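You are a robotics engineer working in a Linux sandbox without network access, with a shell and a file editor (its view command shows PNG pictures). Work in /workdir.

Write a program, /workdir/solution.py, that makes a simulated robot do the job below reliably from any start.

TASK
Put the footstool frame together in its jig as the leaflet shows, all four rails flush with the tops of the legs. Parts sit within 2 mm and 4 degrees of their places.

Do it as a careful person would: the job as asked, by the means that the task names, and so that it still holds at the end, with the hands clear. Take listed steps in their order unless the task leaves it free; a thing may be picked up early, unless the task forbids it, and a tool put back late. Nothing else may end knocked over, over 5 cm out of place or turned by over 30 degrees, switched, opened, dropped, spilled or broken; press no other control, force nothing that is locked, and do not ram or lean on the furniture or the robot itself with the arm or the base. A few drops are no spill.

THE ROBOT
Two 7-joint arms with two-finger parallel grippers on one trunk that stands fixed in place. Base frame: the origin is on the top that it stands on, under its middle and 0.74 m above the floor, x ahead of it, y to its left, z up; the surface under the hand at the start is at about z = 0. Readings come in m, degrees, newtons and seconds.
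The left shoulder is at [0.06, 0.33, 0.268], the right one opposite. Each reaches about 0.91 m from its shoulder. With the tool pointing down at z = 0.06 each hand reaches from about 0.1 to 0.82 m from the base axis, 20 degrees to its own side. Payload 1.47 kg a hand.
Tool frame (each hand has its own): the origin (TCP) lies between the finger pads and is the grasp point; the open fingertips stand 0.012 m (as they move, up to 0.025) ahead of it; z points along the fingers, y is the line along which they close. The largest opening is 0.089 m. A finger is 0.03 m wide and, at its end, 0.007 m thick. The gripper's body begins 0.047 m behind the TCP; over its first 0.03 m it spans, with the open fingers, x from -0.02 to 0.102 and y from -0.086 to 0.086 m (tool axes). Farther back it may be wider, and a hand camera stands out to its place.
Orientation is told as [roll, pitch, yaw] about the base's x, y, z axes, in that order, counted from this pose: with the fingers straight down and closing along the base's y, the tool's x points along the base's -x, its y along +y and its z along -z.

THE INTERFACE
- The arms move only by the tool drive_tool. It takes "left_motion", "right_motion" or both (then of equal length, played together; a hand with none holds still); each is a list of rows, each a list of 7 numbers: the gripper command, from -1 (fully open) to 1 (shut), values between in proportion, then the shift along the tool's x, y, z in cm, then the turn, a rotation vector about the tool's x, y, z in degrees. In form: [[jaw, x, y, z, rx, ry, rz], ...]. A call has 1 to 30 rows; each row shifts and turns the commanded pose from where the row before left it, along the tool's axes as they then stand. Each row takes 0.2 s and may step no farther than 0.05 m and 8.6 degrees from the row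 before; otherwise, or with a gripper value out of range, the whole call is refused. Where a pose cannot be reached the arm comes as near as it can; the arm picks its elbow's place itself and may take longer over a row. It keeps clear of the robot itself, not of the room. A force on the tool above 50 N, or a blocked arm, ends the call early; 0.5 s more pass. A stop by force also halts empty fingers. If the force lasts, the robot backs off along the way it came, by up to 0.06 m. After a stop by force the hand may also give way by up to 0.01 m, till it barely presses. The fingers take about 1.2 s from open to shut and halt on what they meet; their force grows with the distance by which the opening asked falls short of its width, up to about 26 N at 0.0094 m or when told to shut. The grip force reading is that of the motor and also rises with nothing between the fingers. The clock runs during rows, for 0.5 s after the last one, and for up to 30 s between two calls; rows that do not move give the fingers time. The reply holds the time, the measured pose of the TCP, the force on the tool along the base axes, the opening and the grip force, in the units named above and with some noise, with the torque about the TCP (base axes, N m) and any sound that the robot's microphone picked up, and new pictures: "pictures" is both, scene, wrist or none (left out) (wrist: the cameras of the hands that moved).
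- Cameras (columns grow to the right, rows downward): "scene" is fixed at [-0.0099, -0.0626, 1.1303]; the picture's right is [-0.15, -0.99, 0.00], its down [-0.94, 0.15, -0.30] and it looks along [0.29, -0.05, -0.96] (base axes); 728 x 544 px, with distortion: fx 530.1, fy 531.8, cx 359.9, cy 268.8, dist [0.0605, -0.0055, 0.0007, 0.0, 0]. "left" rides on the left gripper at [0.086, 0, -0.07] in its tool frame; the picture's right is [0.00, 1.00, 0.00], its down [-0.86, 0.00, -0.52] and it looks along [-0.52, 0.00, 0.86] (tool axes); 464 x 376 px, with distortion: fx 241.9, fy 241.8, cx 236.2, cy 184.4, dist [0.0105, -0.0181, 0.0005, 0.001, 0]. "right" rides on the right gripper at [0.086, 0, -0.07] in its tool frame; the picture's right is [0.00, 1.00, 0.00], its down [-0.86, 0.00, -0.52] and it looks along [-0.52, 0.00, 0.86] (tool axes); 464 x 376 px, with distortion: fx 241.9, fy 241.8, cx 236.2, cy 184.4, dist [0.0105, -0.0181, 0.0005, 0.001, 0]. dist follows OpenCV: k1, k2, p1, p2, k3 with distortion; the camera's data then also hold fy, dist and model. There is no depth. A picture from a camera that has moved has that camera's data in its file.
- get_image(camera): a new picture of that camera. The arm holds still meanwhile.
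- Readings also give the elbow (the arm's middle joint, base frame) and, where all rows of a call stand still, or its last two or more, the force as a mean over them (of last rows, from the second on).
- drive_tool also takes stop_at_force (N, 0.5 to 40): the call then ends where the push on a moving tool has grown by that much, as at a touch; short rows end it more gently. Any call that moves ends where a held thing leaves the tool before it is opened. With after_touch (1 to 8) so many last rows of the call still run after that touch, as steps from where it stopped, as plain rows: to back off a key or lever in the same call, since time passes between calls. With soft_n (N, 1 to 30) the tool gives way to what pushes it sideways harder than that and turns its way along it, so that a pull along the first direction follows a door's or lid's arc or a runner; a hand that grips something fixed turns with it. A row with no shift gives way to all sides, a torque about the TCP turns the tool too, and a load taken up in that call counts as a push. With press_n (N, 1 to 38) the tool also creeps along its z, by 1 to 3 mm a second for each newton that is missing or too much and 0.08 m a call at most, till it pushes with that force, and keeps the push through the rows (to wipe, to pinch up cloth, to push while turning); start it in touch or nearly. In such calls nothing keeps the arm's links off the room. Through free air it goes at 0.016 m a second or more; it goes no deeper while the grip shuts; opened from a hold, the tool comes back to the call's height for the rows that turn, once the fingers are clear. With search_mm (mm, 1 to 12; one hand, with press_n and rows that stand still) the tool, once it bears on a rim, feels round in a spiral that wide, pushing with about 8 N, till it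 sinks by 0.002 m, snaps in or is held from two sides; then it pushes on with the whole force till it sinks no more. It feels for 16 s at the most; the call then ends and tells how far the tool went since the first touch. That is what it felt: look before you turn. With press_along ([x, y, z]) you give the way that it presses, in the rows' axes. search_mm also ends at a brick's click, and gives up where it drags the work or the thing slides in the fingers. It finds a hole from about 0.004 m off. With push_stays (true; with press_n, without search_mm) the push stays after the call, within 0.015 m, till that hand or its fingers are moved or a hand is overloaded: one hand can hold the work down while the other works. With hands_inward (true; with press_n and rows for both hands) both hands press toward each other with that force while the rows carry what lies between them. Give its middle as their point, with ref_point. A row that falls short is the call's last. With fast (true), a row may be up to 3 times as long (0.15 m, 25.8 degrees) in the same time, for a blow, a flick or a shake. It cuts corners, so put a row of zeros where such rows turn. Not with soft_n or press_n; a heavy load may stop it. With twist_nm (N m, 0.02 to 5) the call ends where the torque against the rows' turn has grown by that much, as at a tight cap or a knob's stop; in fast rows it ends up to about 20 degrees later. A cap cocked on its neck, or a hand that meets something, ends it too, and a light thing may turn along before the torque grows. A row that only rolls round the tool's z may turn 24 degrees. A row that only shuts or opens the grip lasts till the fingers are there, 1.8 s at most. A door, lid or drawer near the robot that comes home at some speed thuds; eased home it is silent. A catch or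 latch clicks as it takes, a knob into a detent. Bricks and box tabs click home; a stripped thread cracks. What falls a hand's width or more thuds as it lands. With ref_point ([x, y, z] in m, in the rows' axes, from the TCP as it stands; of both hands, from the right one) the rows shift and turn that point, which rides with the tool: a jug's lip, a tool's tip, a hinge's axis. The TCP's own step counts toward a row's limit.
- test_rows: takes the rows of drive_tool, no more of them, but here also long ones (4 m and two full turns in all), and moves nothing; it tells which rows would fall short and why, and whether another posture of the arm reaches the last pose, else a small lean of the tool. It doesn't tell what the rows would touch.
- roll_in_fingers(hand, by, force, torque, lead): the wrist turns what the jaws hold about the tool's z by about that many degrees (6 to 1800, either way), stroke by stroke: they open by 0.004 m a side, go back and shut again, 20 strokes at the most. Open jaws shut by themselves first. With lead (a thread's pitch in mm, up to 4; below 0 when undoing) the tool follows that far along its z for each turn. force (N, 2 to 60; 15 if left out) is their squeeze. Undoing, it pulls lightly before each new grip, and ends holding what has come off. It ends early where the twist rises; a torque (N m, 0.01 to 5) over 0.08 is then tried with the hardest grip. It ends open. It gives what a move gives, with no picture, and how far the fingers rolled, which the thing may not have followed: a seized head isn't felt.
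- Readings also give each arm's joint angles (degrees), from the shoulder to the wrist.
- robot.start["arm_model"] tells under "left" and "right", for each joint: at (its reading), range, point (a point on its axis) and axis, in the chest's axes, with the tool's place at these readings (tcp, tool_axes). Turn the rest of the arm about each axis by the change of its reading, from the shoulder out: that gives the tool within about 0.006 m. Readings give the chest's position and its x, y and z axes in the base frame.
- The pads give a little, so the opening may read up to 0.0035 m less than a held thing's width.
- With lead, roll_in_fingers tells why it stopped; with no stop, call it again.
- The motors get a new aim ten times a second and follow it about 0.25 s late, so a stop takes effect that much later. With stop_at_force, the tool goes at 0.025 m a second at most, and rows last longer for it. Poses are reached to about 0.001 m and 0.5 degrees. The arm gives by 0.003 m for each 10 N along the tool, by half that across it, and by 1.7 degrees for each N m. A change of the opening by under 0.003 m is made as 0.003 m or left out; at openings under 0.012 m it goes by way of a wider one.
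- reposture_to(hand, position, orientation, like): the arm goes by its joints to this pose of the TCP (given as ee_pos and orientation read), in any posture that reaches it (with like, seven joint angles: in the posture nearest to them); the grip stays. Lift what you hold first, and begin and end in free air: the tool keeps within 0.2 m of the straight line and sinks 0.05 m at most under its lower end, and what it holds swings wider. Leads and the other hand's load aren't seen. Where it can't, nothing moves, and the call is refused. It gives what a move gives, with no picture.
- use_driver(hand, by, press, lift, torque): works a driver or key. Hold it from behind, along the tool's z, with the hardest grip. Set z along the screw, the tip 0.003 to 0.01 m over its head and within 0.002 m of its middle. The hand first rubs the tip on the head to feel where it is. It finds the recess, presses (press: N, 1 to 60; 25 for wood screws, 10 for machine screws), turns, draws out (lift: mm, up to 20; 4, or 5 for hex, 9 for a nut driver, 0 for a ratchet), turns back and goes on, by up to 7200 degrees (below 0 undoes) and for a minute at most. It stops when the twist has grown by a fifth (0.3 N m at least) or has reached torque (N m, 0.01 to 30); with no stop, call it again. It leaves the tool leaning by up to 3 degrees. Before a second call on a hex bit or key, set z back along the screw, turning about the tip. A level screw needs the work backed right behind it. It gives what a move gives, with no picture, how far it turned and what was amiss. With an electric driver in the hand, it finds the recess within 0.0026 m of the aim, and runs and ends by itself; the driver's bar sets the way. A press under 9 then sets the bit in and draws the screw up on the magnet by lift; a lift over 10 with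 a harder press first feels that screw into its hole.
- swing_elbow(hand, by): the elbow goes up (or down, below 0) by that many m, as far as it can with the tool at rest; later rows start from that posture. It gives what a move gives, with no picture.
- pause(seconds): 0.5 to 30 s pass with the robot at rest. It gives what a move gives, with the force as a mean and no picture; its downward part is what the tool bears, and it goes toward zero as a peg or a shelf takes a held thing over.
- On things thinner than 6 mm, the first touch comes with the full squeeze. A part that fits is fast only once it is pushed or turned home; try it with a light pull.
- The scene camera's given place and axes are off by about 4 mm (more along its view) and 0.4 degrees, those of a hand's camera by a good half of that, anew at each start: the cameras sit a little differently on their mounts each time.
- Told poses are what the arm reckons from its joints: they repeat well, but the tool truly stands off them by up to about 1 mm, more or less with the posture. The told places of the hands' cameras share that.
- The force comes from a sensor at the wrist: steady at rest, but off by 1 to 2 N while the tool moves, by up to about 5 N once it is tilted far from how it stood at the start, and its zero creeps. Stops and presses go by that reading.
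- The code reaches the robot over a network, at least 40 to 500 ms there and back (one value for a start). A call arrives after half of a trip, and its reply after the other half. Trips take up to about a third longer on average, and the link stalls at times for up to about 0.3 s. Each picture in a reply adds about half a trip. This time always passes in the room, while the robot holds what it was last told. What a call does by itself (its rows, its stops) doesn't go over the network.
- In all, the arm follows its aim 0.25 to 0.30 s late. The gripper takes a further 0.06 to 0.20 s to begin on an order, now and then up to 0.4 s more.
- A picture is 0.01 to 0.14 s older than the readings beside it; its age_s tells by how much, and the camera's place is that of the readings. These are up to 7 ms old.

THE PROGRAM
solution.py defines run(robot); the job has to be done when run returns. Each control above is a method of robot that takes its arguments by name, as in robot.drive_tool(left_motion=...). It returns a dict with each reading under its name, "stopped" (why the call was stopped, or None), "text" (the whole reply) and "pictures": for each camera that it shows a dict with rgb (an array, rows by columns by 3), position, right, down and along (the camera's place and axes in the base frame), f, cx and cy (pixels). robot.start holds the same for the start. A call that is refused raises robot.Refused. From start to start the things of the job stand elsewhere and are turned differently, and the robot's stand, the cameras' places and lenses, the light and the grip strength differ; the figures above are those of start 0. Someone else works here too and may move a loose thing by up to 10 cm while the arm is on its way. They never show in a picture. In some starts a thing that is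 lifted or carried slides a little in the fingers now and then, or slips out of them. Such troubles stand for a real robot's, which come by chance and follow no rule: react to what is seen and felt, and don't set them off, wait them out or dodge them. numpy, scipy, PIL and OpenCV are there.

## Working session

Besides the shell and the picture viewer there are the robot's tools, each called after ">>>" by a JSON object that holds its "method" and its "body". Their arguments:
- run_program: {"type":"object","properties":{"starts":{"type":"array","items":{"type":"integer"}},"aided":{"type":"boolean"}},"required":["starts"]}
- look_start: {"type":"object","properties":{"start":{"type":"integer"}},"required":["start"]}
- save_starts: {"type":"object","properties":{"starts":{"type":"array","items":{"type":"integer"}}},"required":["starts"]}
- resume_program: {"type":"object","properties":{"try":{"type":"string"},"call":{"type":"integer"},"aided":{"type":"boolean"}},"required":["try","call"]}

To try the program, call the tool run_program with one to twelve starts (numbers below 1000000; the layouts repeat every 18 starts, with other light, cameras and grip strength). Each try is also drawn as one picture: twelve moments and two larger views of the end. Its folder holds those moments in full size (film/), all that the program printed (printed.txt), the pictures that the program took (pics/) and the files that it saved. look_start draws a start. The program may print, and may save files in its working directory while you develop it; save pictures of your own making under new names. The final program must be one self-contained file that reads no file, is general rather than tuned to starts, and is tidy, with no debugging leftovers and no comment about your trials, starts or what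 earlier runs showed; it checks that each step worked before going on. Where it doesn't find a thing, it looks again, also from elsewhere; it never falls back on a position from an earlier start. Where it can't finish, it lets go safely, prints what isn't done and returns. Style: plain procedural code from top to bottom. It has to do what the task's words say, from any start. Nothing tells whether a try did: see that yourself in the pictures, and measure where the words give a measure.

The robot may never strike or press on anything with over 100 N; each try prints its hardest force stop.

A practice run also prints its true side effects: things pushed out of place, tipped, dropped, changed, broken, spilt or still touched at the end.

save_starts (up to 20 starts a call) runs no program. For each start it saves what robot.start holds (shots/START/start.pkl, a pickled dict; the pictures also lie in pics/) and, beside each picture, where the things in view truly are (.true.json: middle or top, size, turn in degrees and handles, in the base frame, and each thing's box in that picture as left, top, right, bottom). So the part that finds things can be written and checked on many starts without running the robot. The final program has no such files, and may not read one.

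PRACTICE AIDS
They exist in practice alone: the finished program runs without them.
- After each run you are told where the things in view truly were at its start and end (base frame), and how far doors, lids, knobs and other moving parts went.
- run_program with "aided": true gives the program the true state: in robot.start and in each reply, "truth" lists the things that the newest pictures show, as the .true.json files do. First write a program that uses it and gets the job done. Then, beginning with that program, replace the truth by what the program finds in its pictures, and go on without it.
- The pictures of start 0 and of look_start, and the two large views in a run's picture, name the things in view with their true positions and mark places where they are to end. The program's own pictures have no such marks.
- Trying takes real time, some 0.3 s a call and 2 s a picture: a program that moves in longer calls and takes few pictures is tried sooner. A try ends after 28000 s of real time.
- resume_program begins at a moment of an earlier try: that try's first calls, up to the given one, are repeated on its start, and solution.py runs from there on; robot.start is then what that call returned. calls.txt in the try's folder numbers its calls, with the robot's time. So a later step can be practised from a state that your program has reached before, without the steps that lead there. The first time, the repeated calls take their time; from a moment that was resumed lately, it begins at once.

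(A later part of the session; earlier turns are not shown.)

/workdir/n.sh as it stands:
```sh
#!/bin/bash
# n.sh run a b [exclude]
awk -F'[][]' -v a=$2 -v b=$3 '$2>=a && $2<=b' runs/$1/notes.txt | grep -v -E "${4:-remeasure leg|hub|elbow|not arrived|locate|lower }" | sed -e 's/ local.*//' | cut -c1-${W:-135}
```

View /workdir/tmp/q5_336.png

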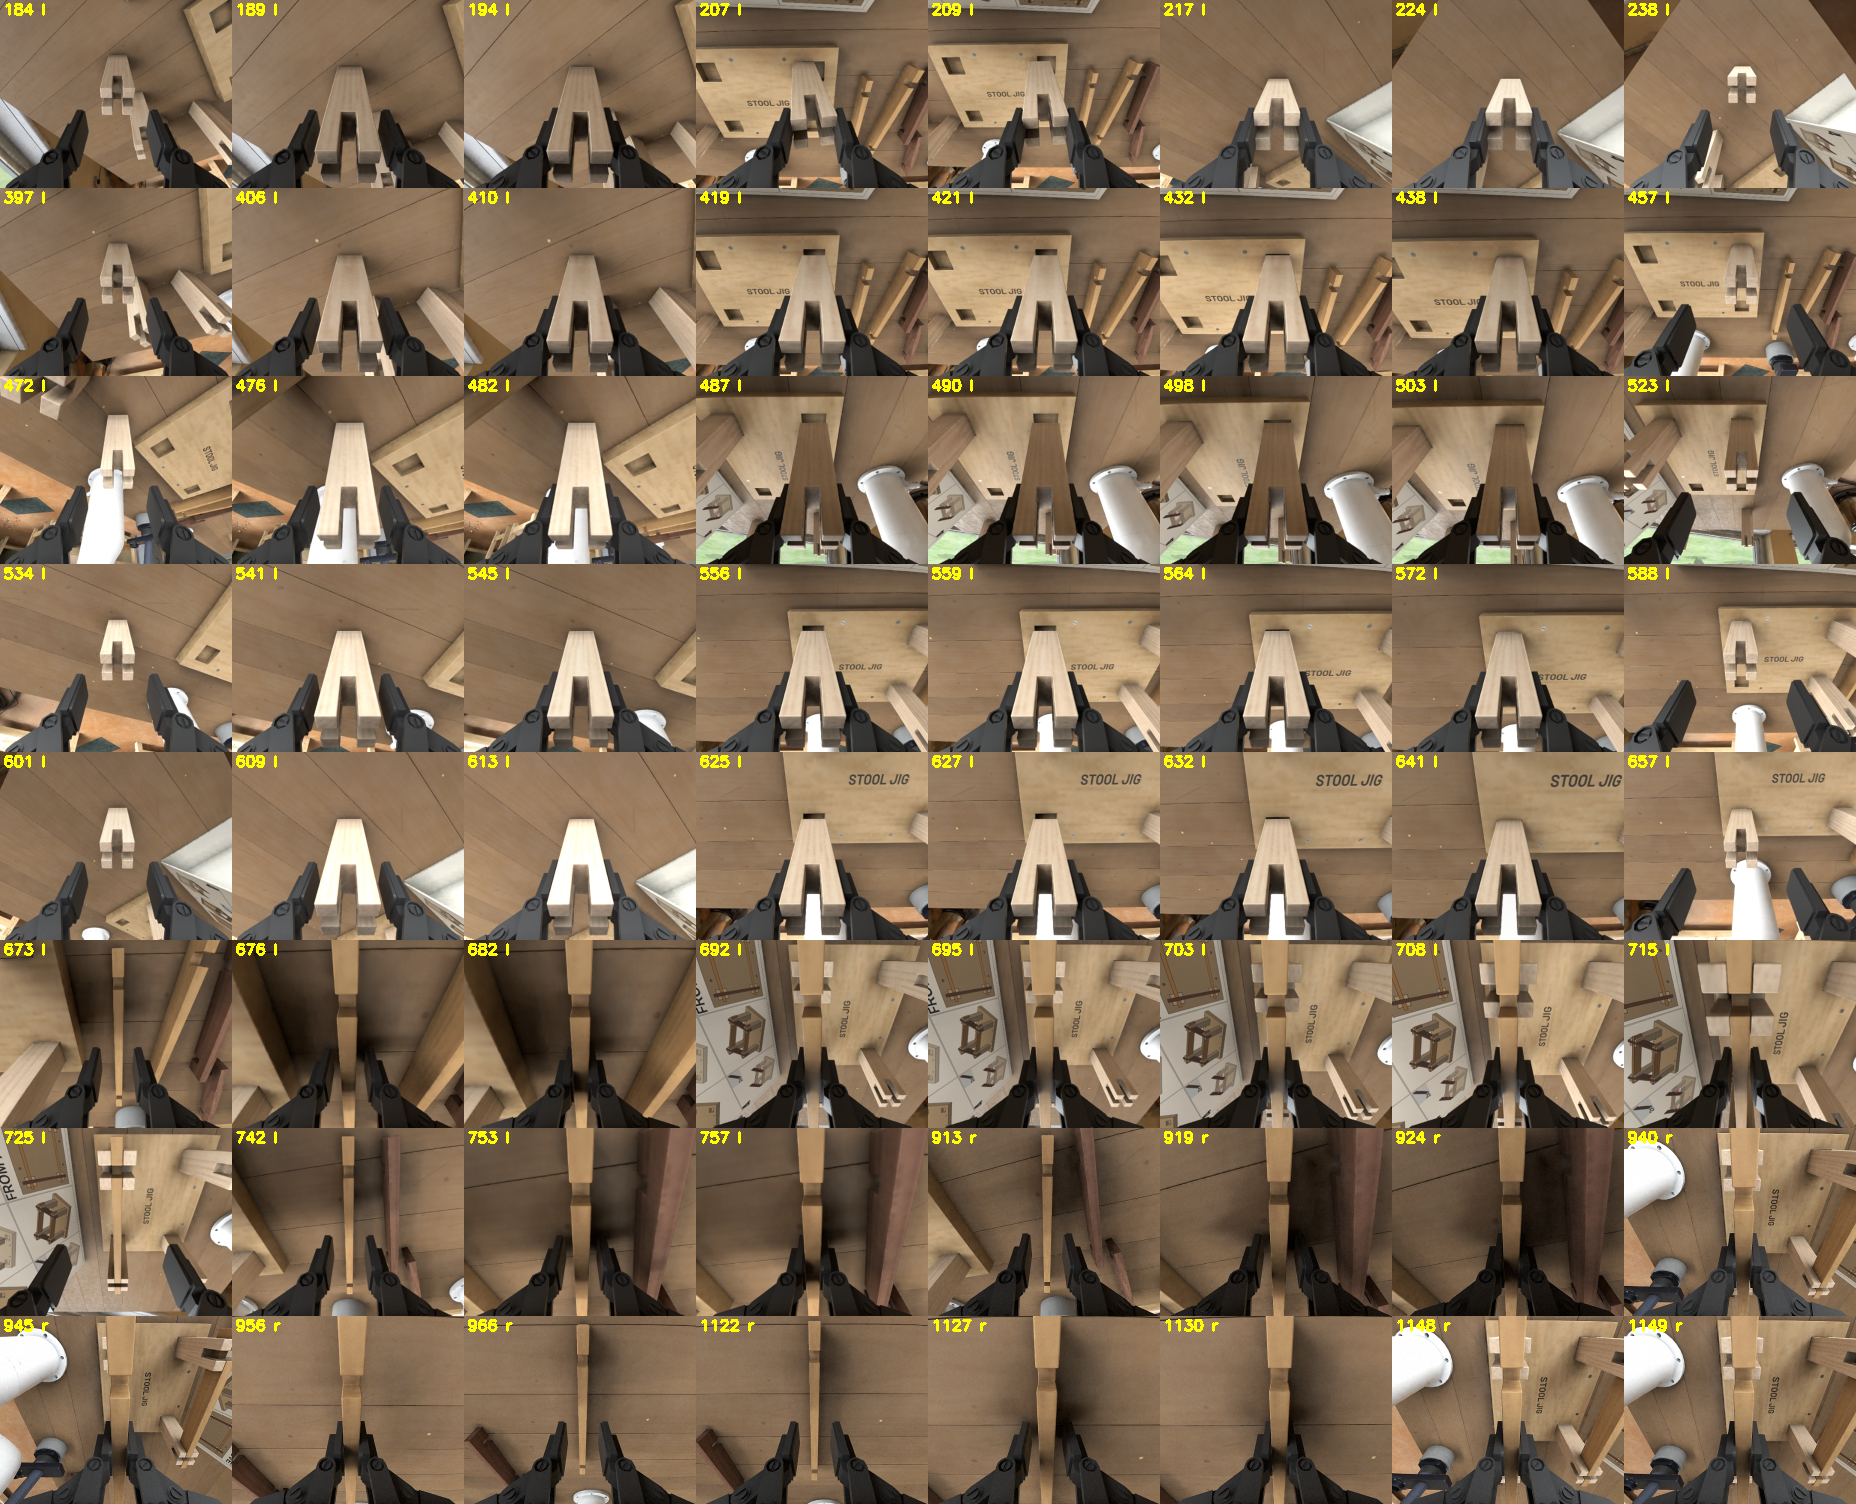

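View /workdir/tmp/q5_340.png

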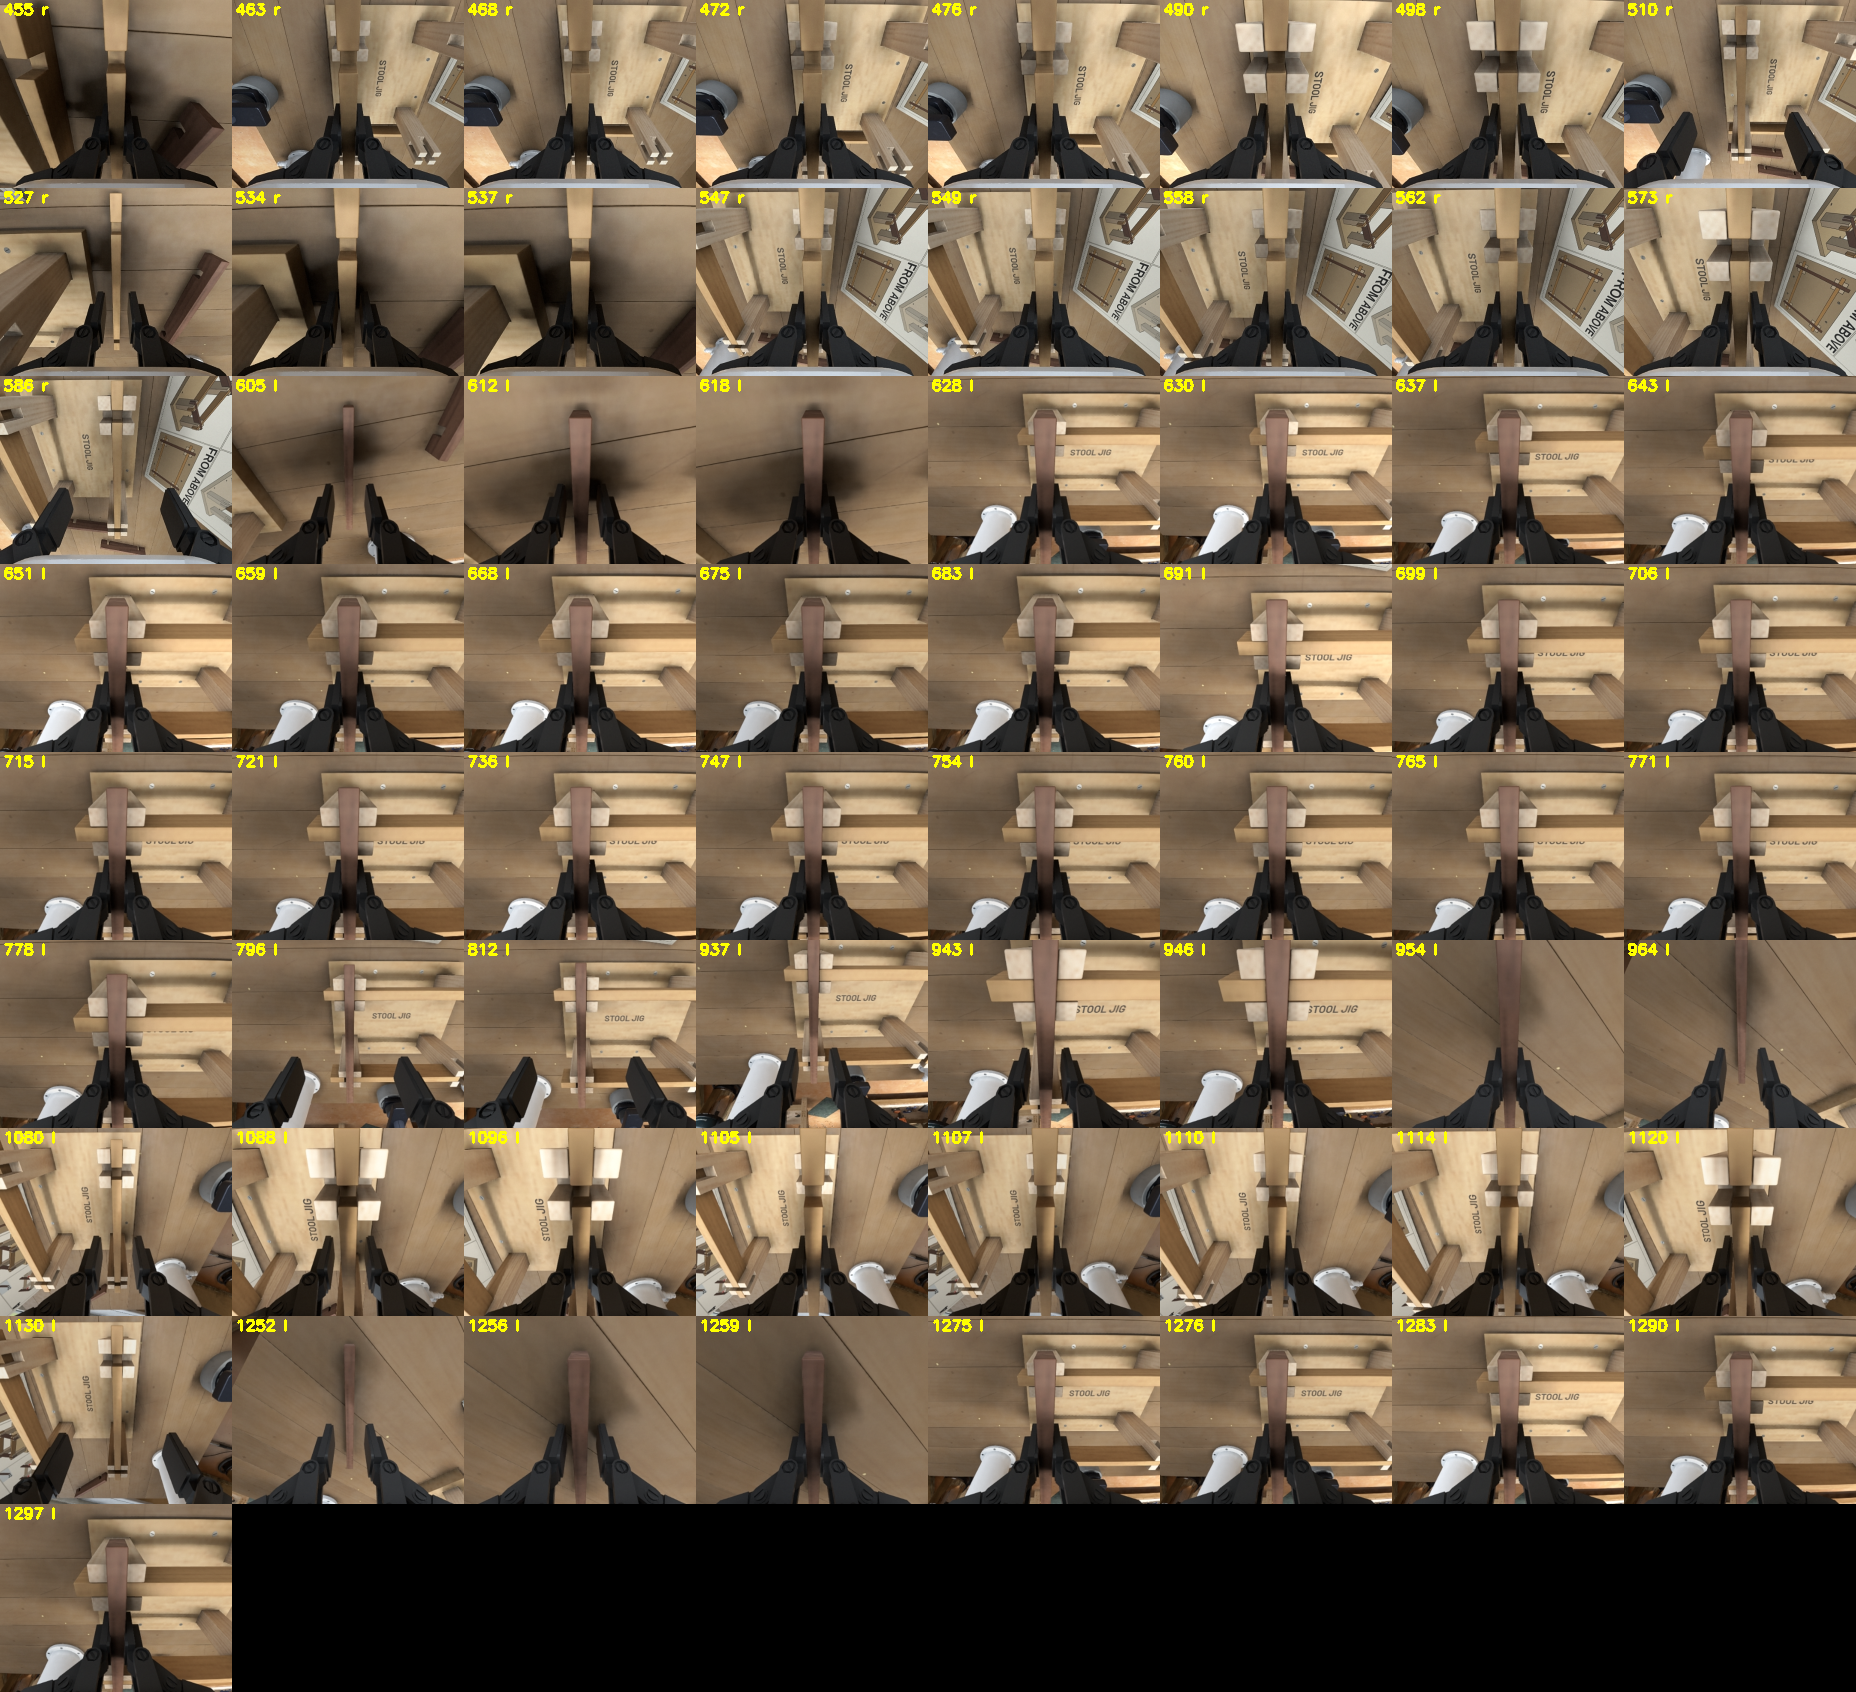

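>>> {"method": "save_starts", "body": {"starts": [340]}}

```text
shots/340: start.pkl, pics/000_scene.true.json, pics/000_right.true.json, pics/000_left.true.json
```

```bash
cd /workdir; cat > q6.py <<'E'
import sys,glob,cv2,numpy as np
run=sys.argv[1]
T={int(l.split()[0]):float(l.split()[1]) for l in open(f'runs/{run}/calls.txt')}
fs={int(f.split('/')[-1].split('_')[0]):f for f in glob.glob(f'runs/{run}/pics/*.png')}
ims=[]
for t in map(float,sys.argv[2:]):
    n=min((n for n in fs if n),key=lambda n:abs(T[n]-t))
    im=cv2.resize(cv2.imread(fs[n]),None,fx=2,fy=2,interpolation=cv2.INTER_CUBIC)
    cv2.putText(im,f"{n} t={T[n]:.0f}",(10,30),0,1,(0,255,255),2); ims.append(im)
while len(ims)%2: ims.append(ims[0]*0)
cv2.imwrite('tmp/q2.png',np.vstack([np.hstack(ims[k:k+2]) for k in range(0,len(ims),2)]))
E
python q6.py 031_start340 510 628 796 1080
```

```text
Traceback (most recent call last):
  File "/workdir/q6.py", line 7, in <module>
    n=min((n for n in fs if n),key=lambda n:abs(T[n]-t))
  File "/workdir/q6.py", line 7, in <lambda>
    n=min((n for n in fs if n),key=lambda n:abs(T[n]-t))
                                                ~^^^
KeyError: 904
```

View /workdir/tmp/q2.png

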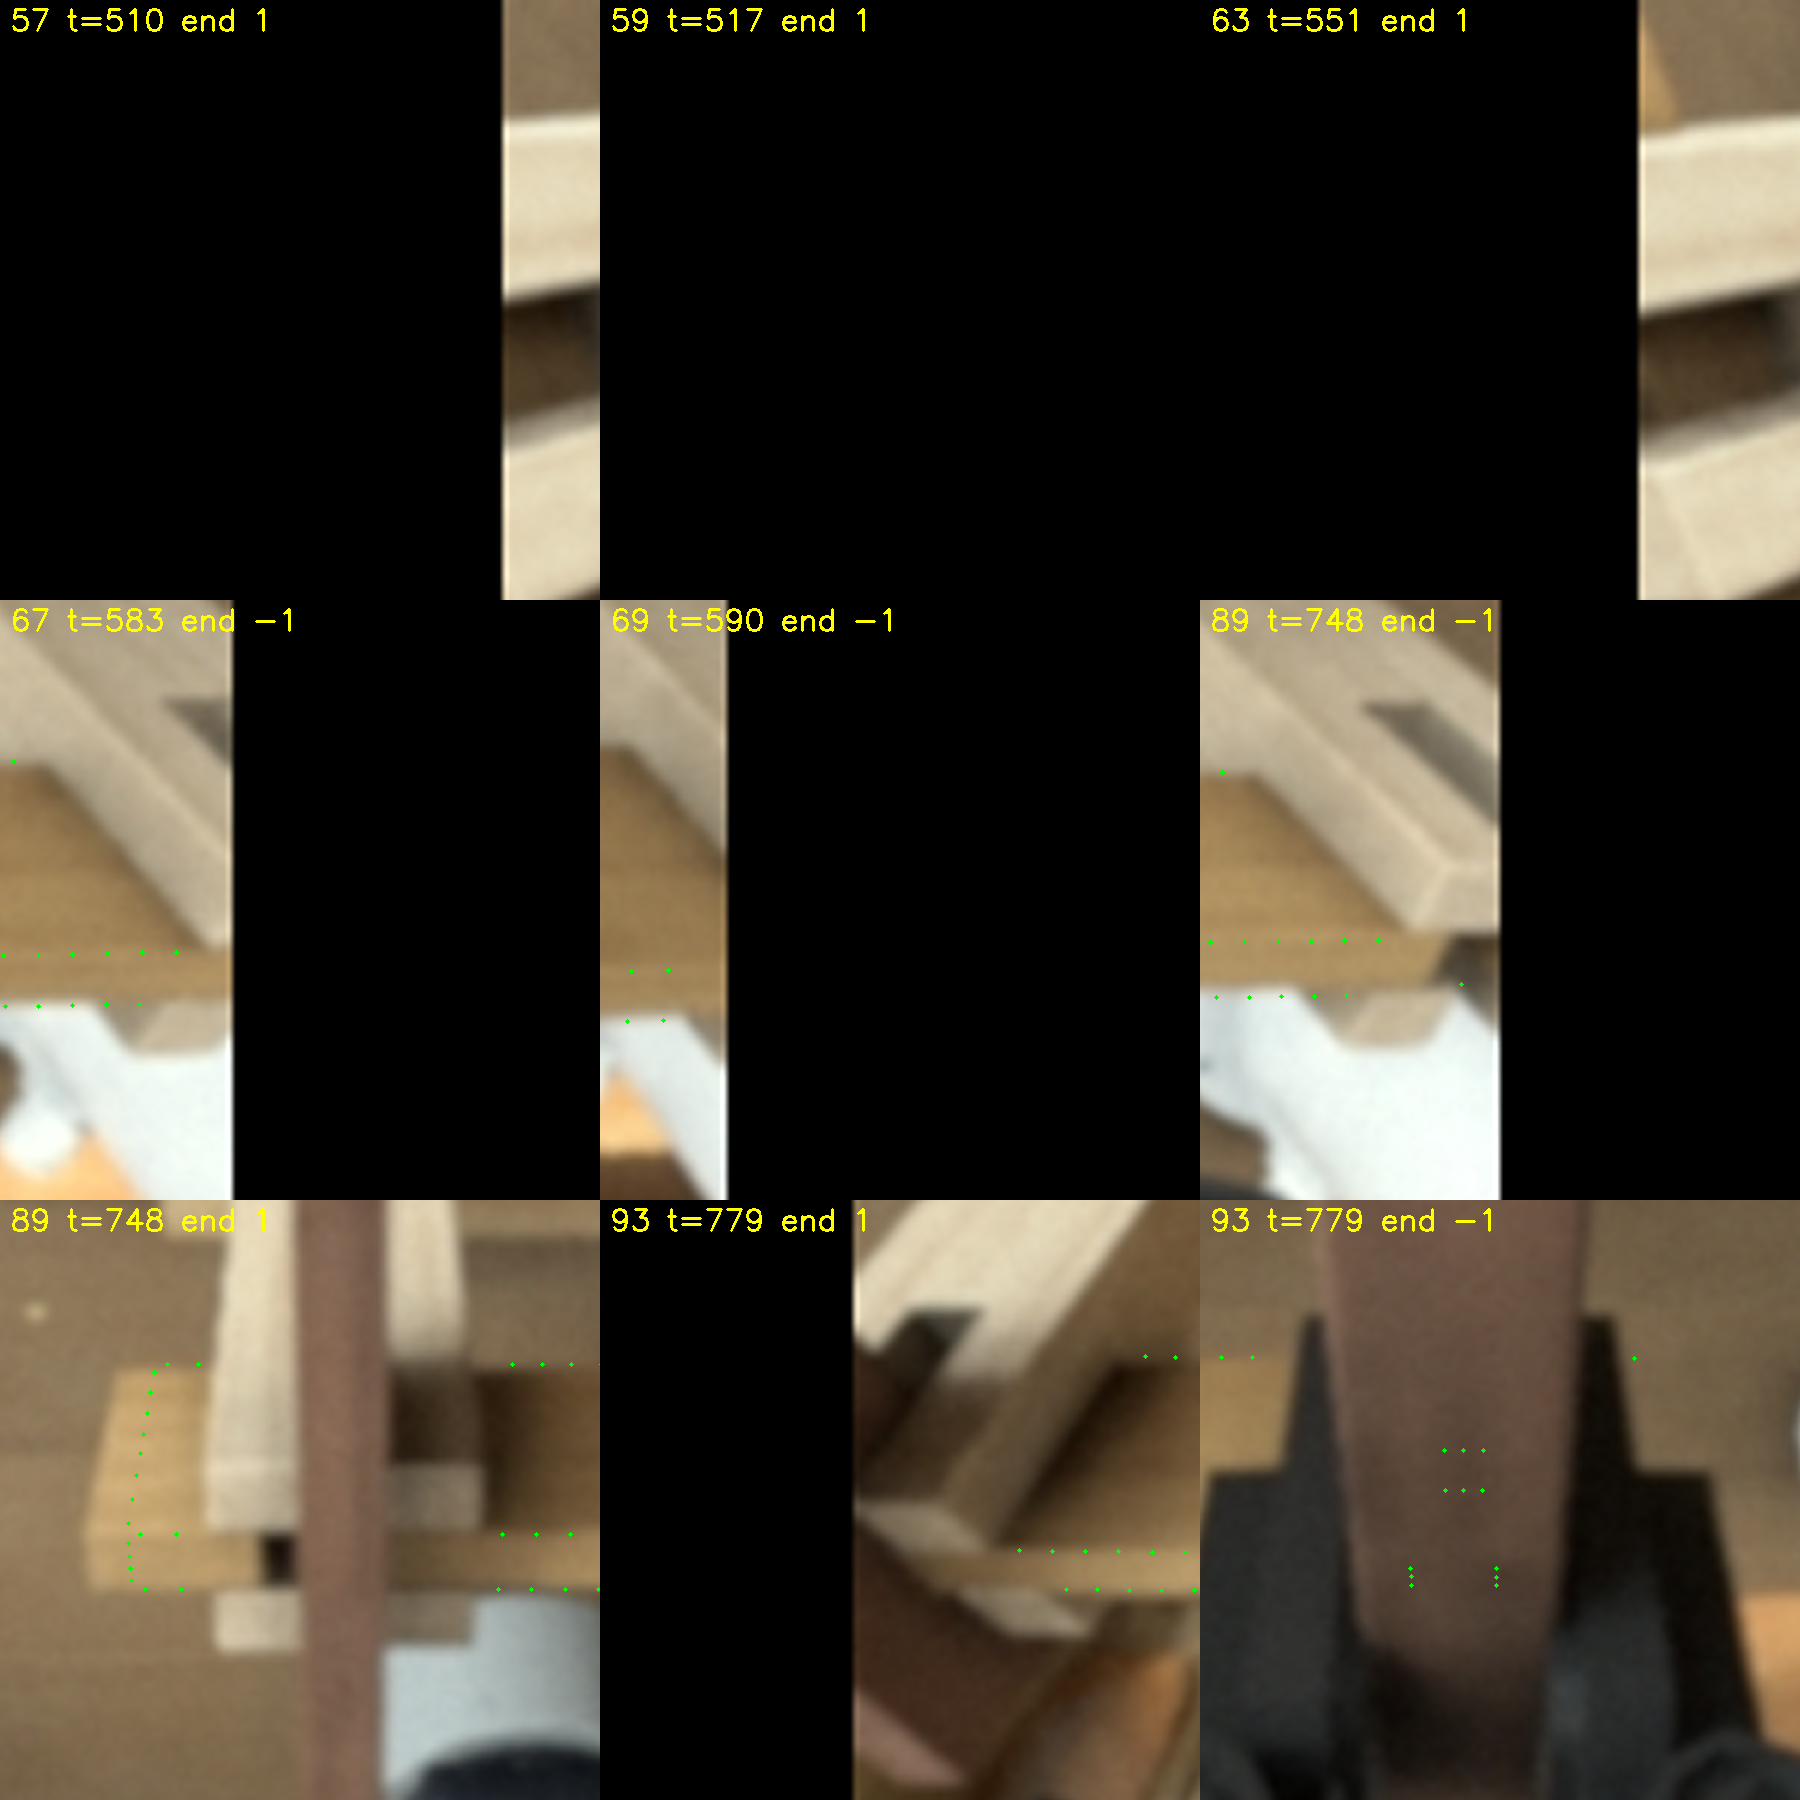

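```bash
cd /workdir; sed -i 's/for n in fs if n)/for n in fs if n in T)/' q6.py; python q6.py 031_start340 510 628 796 1080
```

```text
(no output)
```

View /workdir/tmp/q2.png

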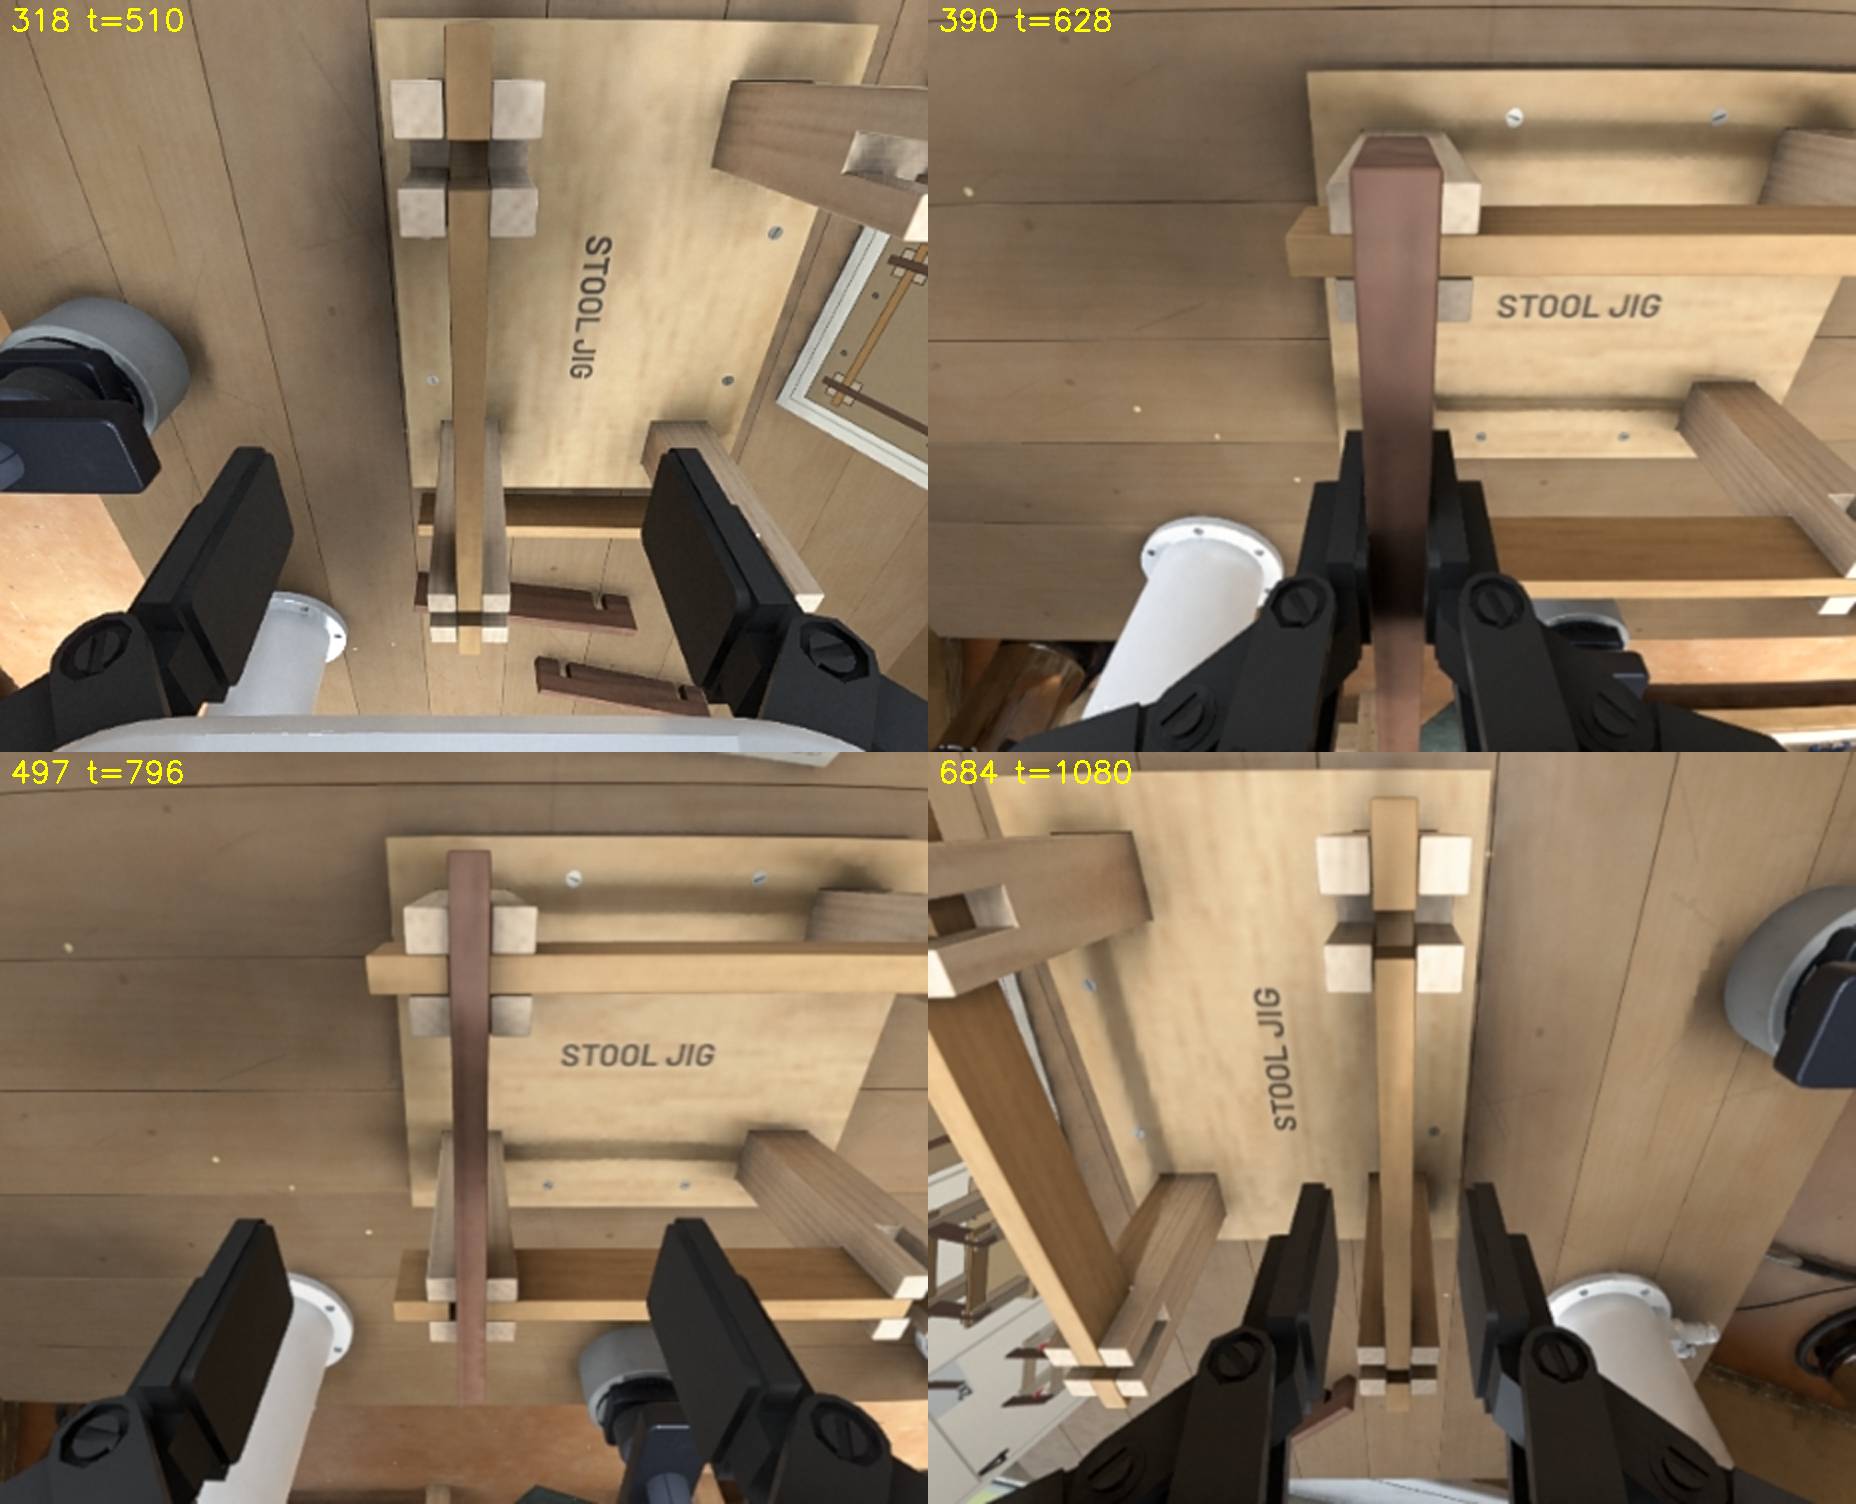

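```bash
cd /workdir; cat > q7.py <<'E'
import glob,re,numpy as np
for f in sorted(glob.glob('runs/0[123]*_start*/notes.txt')):
    if int(f[5:8])<19: continue
    seq=[]
    for l in open(f):
        if 'MOVE' in l: seq.append({})
        m=re.search(r'TAP short (\S+) (\d+) (\S+) \[(.*)\]',l)
        if m and seq: seq[-1].setdefault(round(float(m[1])*1000),[]).append(int(m[2]))
    for s in seq:
        if s and max(max(v) for v in s.values())>0:
            def a(k):
                if k not in s: return '-'
                n=s[k][-1]; z=0.35*np.sqrt(n)*np.exp(2.4j*n); return f'{n:2d} ({z.real:5.2f},{z.imag:5.2f})'
            print(f[5:17],a(36),'|',a(18),'|',a(12))
E
python q7.py; ./n.sh 026_start316 780 1000 "hub|elbow|not arrived|lower |locate|remeasure leg|grip" | head -90
```

```text
019_start14/  0 ( 0.00, 0.00) |  0 ( 0.00, 0.00) |  2 ( 0.04,-0.49)
019_start14/  0 ( 0.00, 0.00) |  0 ( 0.00, 0.00) |  1 (-0.26, 0.24)
019_start17/  0 ( 0.00, 0.00) |  1 (-0.26, 0.24) |  0 ( 0.00, 0.00)
019_start199  0 ( 0.00, 0.00) | 12 (-1.05,-0.61) |  0 ( 0.00, 0.00)
019_start199  0 ( 0.00, 0.00) |  1 (-0.26, 0.24) |  0 ( 0.00, 0.00)
019_start201  0 ( 0.00, 0.00) |  0 ( 0.00, 0.00) |  2 ( 0.04,-0.49)
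019_start213  0 ( 0.00, 0.00) |  0 ( 0.00, 0.00) |  1 (-0.26, 0.24)
019_start213  1 (-0.26, 0.24) |  0 ( 0.00, 0.00) | 17 (-1.44, 0.06)
019_start6/n  0 ( 0.00, 0.00) |  0 ( 0.00, 0.00) |  6 (-0.22, 0.83)
020_start200  0 ( 0.00, 0.00) |  1 (-0.26, 0.24) |  0 ( 0.00, 0.00)
020_start201  0 ( 0.00, 0.00) |  3 ( 0.37, 0.48) |  0 ( 0.00, 0.00)
020_start214  0 ( 0.00, 0.00) |  0 ( 0.00, 0.00) |  1 (-0.26, 0.24)
020_start219  0 ( 0.00, 0.00) |  0 ( 0.00, 0.00) |  1 (-0.26, 0.24)
020_start219  0 ( 0.00, 0.00) |  0 ( 0.00, 0.00) |  1 (-0.26, 0.24)
020_start223  0 ( 0.00, 0.00) |  1 (-0.26, 0.24) |  1 (-0.26, 0.24)
020_start226  0 ( 0.00, 0.00) |  0 ( 0.00, 0.00) |  1 (-0.26, 0.24)
020_start227  0 ( 0.00, 0.00) |  0 ( 0.00, 0.00) |  1 (-0.26, 0.24)
020_start227  0 ( 0.00, 0.00) |  2 ( 0.04,-0.49) |  0 ( 0.00, 0.00)
022_start229  0 ( 0.00, 0.00) | 11 ( 0.35, 1.11) |  1 (-0.26, 0.24)
022_start232  0 ( 0.00, 0.00) |  1 (-0.26, 0.24) |  6 (-0.22, 0.83)
022_start235  0 ( 0.00, 0.00) |  3 ( 0.37, 0.48) |  3 ( 0.37, 0.48)
022_start235  0 ( 0.00, 0.00) |  0 ( 0.00, 0.00) |  1 (-0.26, 0.24)
022_start236  0 ( 0.00, 0.00) |  1 (-0.26, 0.24) |  0 ( 0.00, 0.00)
022_start238  0 ( 0.00, 0.00) |  1 (-0.26, 0.24) |  4 (-0.69,-0.12)
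022_start251  0 ( 0.00, 0.00) |  0 ( 0.00, 0.00) |  1 (-0.26, 0.24)
026_start313  0 ( 0.00, 0.00) |  1 (-0.26, 0.24) |  0 ( 0.00, 0.00)
026_start314  0 ( 0.00, 0.00) |  1 (-0.26, 0.24) |  1 (-0.26, 0.24)
026_start314  0 ( 0.00, 0.00) |  0 ( 0.00, 0.00) |  1 (-0.26, 0.24)
026_start316  0 ( 0.00, 0.00) |  3 ( 0.37, 0.48) | 17 (-1.44, 0.06)
026_start317  0 ( 0.00, 0.00) |  0 ( 0.00, 0.00) |  1 (-0.26, 0.24)
026_start319  0 ( 0.00, 0.00) |  1 (-0.26, 0.24) |  1 (-0.26, 0.24)
026_start319  0 ( 0.00, 0.00) |  0 ( 0.00, 0.00) |  4 (-0.69,-0.12)
027_start324  0 ( 0.00, 0.00) |  2 ( 0.04,-0.49) | 14 (-0.75, 1.07)
027_start324  3 ( 0.37, 0.48) |  0 ( 0.00, 0.00) |  1 (-0.26, 0.24)
027_start324  0 ( 0.00, 0.00) |  0 ( 0.00, 0.00) |  1 (-0.26, 0.24)
027_start325  0 ( 0.00, 0.00) |  3 ( 0.37, 0.48) |  3 ( 0.37, 0.48)
027_start327  0 ( 0.00, 0.00) |  4 (-0.69,-0.12) |  1 (-0.26, 0.24)
027_start327  0 ( 0.00, 0.00) |  0 ( 0.00, 0.00) |  1 (-0.26, 0.24)
027_start328  0 ( 0.00, 0.00) |  3 ( 0.37, 0.48) |  2 ( 0.04,-0.49)
027_start330  0 ( 0.00, 0.00) | 10 ( 0.47,-1.00) |  1 (-0.26, 0.24)
027_start333  0 ( 0.00, 0.00) |  1 (-0.26, 0.24) |  0 ( 0.00, 0.00)
027_start334  0 ( 0.00, 0.00) |  0 ( 0.00, 0.00) |  1 (-0.26, 0.24)
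027_start335  0 ( 0.00, 0.00) |  0 ( 0.00, 0.00) |  1 (-0.26, 0.24)
[780]    there (0.2 -0.1 0.3 | -0.10 -0.08 -0.17)
[783] TAP short 0.036 0 -0.2 [ 0.4  -0.05]
[784] line up (-0.2 0.5 28.9 | -0.10 0.06 -0.21) target (0.1 104.7 144.0 | -0.02 0.01 -179.80)
[787]    there (-0.1 -0.5 -0.0 | 0.22 0.15 0.39)
[790] TAP short 0.018 0 0.6 [2.2  0.04]
[793] line up (0.5 -0.3 23.3 | 0.21 -2.16 0.35) target (0.1 104.7 144.0 | -0.02 0.01 -179.80)
[796]    there (-0.1 0.2 0.6 | -0.08 -0.17 0.25)
[798] TAP short 0.018 1 0.9 [2.4  0.05]
[801] line up (-0.0 0.6 24.3 | 0.01 -2.48 0.15) target (0.1 104.7 144.0 | -0.02 0.01 -179.80)
[804]    there (0.4 0.4 -0.6 | 0.02 -0.28 0.15)
[806] TAP short 0.018 2 2.2 [4.   0.12]
[809] line up (0.1 -0.3 23.0 | 0.02 -2.49 0.16) target (0.1 104.7 144.0 | -0.02 0.01 -179.80)
[812]    there (0.2 -0.6 0.4 | -0.09 -0.10 -0.34)
[815] TAP short 0.018 3 1.3 [2.   0.06]
[816] line up (0.5 0.3 19.2 | -0.08 -2.21 -0.35) target (0.1 104.7 144.0 | -0.02 0.01 -179.80)
[819]    there (0.0 -0.2 1.4 | -0.09 0.08 -0.35)
[821] TAP short 0.011999999999999999 0 3.6 [7.3  0.22]
[824] line up (1.0 0.5 19.2 | -0.08 -1.11 0.05) target (0.1 104.7 144.0 | -0.02 0.01 -179.80)
[827]    there (0.4 0.1 1.7 | 0.22 0.18 -0.04)
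[829] TAP short 0.011999999999999999 1 4.5 [ 1.1  -0.03]
[832] line up (0.1 0.2 17.6 | 0.12 -0.38 0.36) target (0.1 104.7 144.0 | -0.02 0.01 -179.80)
[835]    there (-0.6 0.3 1.3 | 0.03 0.21 0.15)
[838] TAP short 0.011999999999999999 2 4.3 [6.2  0.18]
[840] line up (-0.1 -0.0 17.6 | -0.08 -0.65 0.14) target (0.1 104.7 144.0 | -0.02 0.01 -179.80)
[843]    there (-0.8 -0.8 0.3 | -0.07 0.34 0.04)
[845] TAP short 0.011999999999999999 3 5.6 [1.7  0.03]
[848] line up (0.6 0.6 17.9 | -0.07 -0.62 0.03) target (0.1 104.7 144.0 | -0.02 0.01 -179.80)
[851]    there (0.0 -0.3 2.5 | 0.03 -0.13 -0.06)
[853] TAP short 0.011999999999999999 4 4.0 [7.   0.18]
[856] line up (-0.2 -0.2 17.5 | 0.03 -0.33 0.02) target (0.1 104.7 144.0 | -0.02 0.01 -179.80)
[859]    there (-1.2 -0.4 0.1 | -0.07 0.17 -0.19)
[861] TAP short 0.011999999999999999 5 6.2 [ 1.3 -0. ]
[864] line up (0.8 0.2 18.1 | 0.03 -0.54 -0.09) target (0.1 104.7 144.0 | -0.02 0.01 -179.80)
[867]    there (0.6 -0.9 2.2 | -0.07 0.15 -0.11)
[869] TAP short 0.011999999999999999 6 3.8 [6.9  0.14]
[872] line up (0.5 1.0 18.5 | 0.04 -0.75 -0.12) target (0.1 104.7 144.0 | -0.02 0.01 -179.80)
[875]    there (-0.7 0.2 3.2 | 0.13 -0.36 -0.20)
[878] TAP short 0.011999999999999999 7 4.2 [ 0.2  -0.05]
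[880] line up (0.0 -0.3 20.1 | 0.14 -0.43 -0.11) target (0.1 104.7 144.0 | -0.02 0.01 -179.80)
[884]    there (-0.1 -0.2 2.1 | -0.04 0.26 0.14)
[886] TAP short 0.011999999999999999 8 3.8 [6.6  0.11]
[888] line up (1.4 0.2 18.8 | 0.05 -0.90 0.13) target (0.1 104.7 144.0 | -0.02 0.01 -179.80)
[892]    there (0.3 0.2 2.9 | 0.05 -0.21 0.03)
[894] TAP short 0.011999999999999999 9 4.5 [6.2  0.09]
[897] line up (-0.1 0.3 17.7 | -0.15 -0.30 0.06) target (0.1 104.7 144.0 | -0.02 0.01 -179.80)
[900]    there (-0.5 0.6 0.6 | 0.04 0.29 -0.18)
[902] TAP short 0.011999999999999999 10 6.0 [ 1.6  -0.13]
[905] line up (0.4 -0.3 18.6 | 0.04 -0.51 -0.08) target (0.1 104.7 144.0 | -0.02 0.01 -179.80)
[908]    there (-0.1 -1.0 2.7 | -0.05 0.18 -0.11)
[910] TAP short 0.011999999999999999 11 4.7 [ 9.4 -0. ]
[912] line up (0.6 -0.0 18.7 | -0.14 -0.59 -0.07) target (0.1 104.7 144.0 | -0.02 0.01 -179.80)
[916]    there (0.9 0.6 1.1 | 0.14 -0.40 -0.06)
[918] TAP short 0.011999999999999999 12 6.2 [ 2.   -0.03]
[921] line up (-0.0 0.0 18.6 | 0.14 -0.68 -0.08) target (0.1 104.7 144.0 | -0.02 0.01 -179.80)
[924]    there (-0.8 0.4 2.1 | -0.03 0.21 0.04)
[926] TAP short 0.011999999999999999 13 5.4 [11.   -0.07]
[928] line up (0.4 -0.4 18.6 | -0.04 -0.52 0.11) target (0.1 104.7 144.0 | -0.02 0.01 -179.80)
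[932]    there (0.7 -1.2 1.2 | -0.29 -0.03 0.08)
[934] TAP short 0.011999999999999999 14 6.2 [ 1.6  -0.12]
[936] line up (0.5 1.4 18.7 | -0.29 -0.39 0.05) target (0.1 104.7 144.0 | -0.02 0.01 -179.80)
[940]    there (0.5 0.6 2.7 | 0.06 0.31 -0.16)
[943] TAP short 0.011999999999999999 15 4.6 [ 2.   -0.03]
[945] line up (0.8 -0.3 21.2 | 0.06 -1.25 -0.05) target (0.1 104.7 144.0 | -0.02 0.01 -179.80)
[948]    there (0.3 -0.3 3.0 | 0.08 -0.16 0.25)
[951] TAP short 0.011999999999999999 16 5.7 [ 1.7  -0.07]
[954] line up (0.9 0.9 15.0 | 0.04 2.54 0.25) target (0.1 104.7 144.0 | -0.02 0.01 -179.80)
[958]    there (0.2 0.9 2.6 | 0.31 -0.47 0.01)
[961] TAP short 0.011999999999999999 17 3.9 [ 4.8  -0.01]
[962] FAILED
[976] no route right (409.6 153.1 219.9 | 180.00 36.10 0.30) (294.0 -465.0 420.0 | 180.00 0.00 -30.00)
[976] no route right (409.6 153.1 219.9 | 180.00 36.10 0.30) (398.5 -206.9 420.0 | 180.00 0.00 20.00)
[976] no route right (409.6 153.1 219.9 | 180.00 36.10 0.30) (398.5 -206.9 420.0 | 180.00 0.00 110.00)
[976] no route right (409.6 153.1 219.9 | 180.00 36.10 0.30) (398.5 -206.9 420.0 | 180.00 0.00 -70.00)
[976] no route right (409.6 153.1 219.9 | 180.00 36.10 0.30) (398.5 -453.1 420.0 | 180.00 0.00 -20.00)
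[976] no route right (409.6 153.1 219.9 | 180.00 36.10 0.30) (398.5 -453.1 420.0 | 180.00 0.00 70.00)
[976] no route right (409.6 153.1 219.9 | 180.00 36.10 0.30) (398.5 -453.1 420.0 | -180.00 0.00 -110.00)
```

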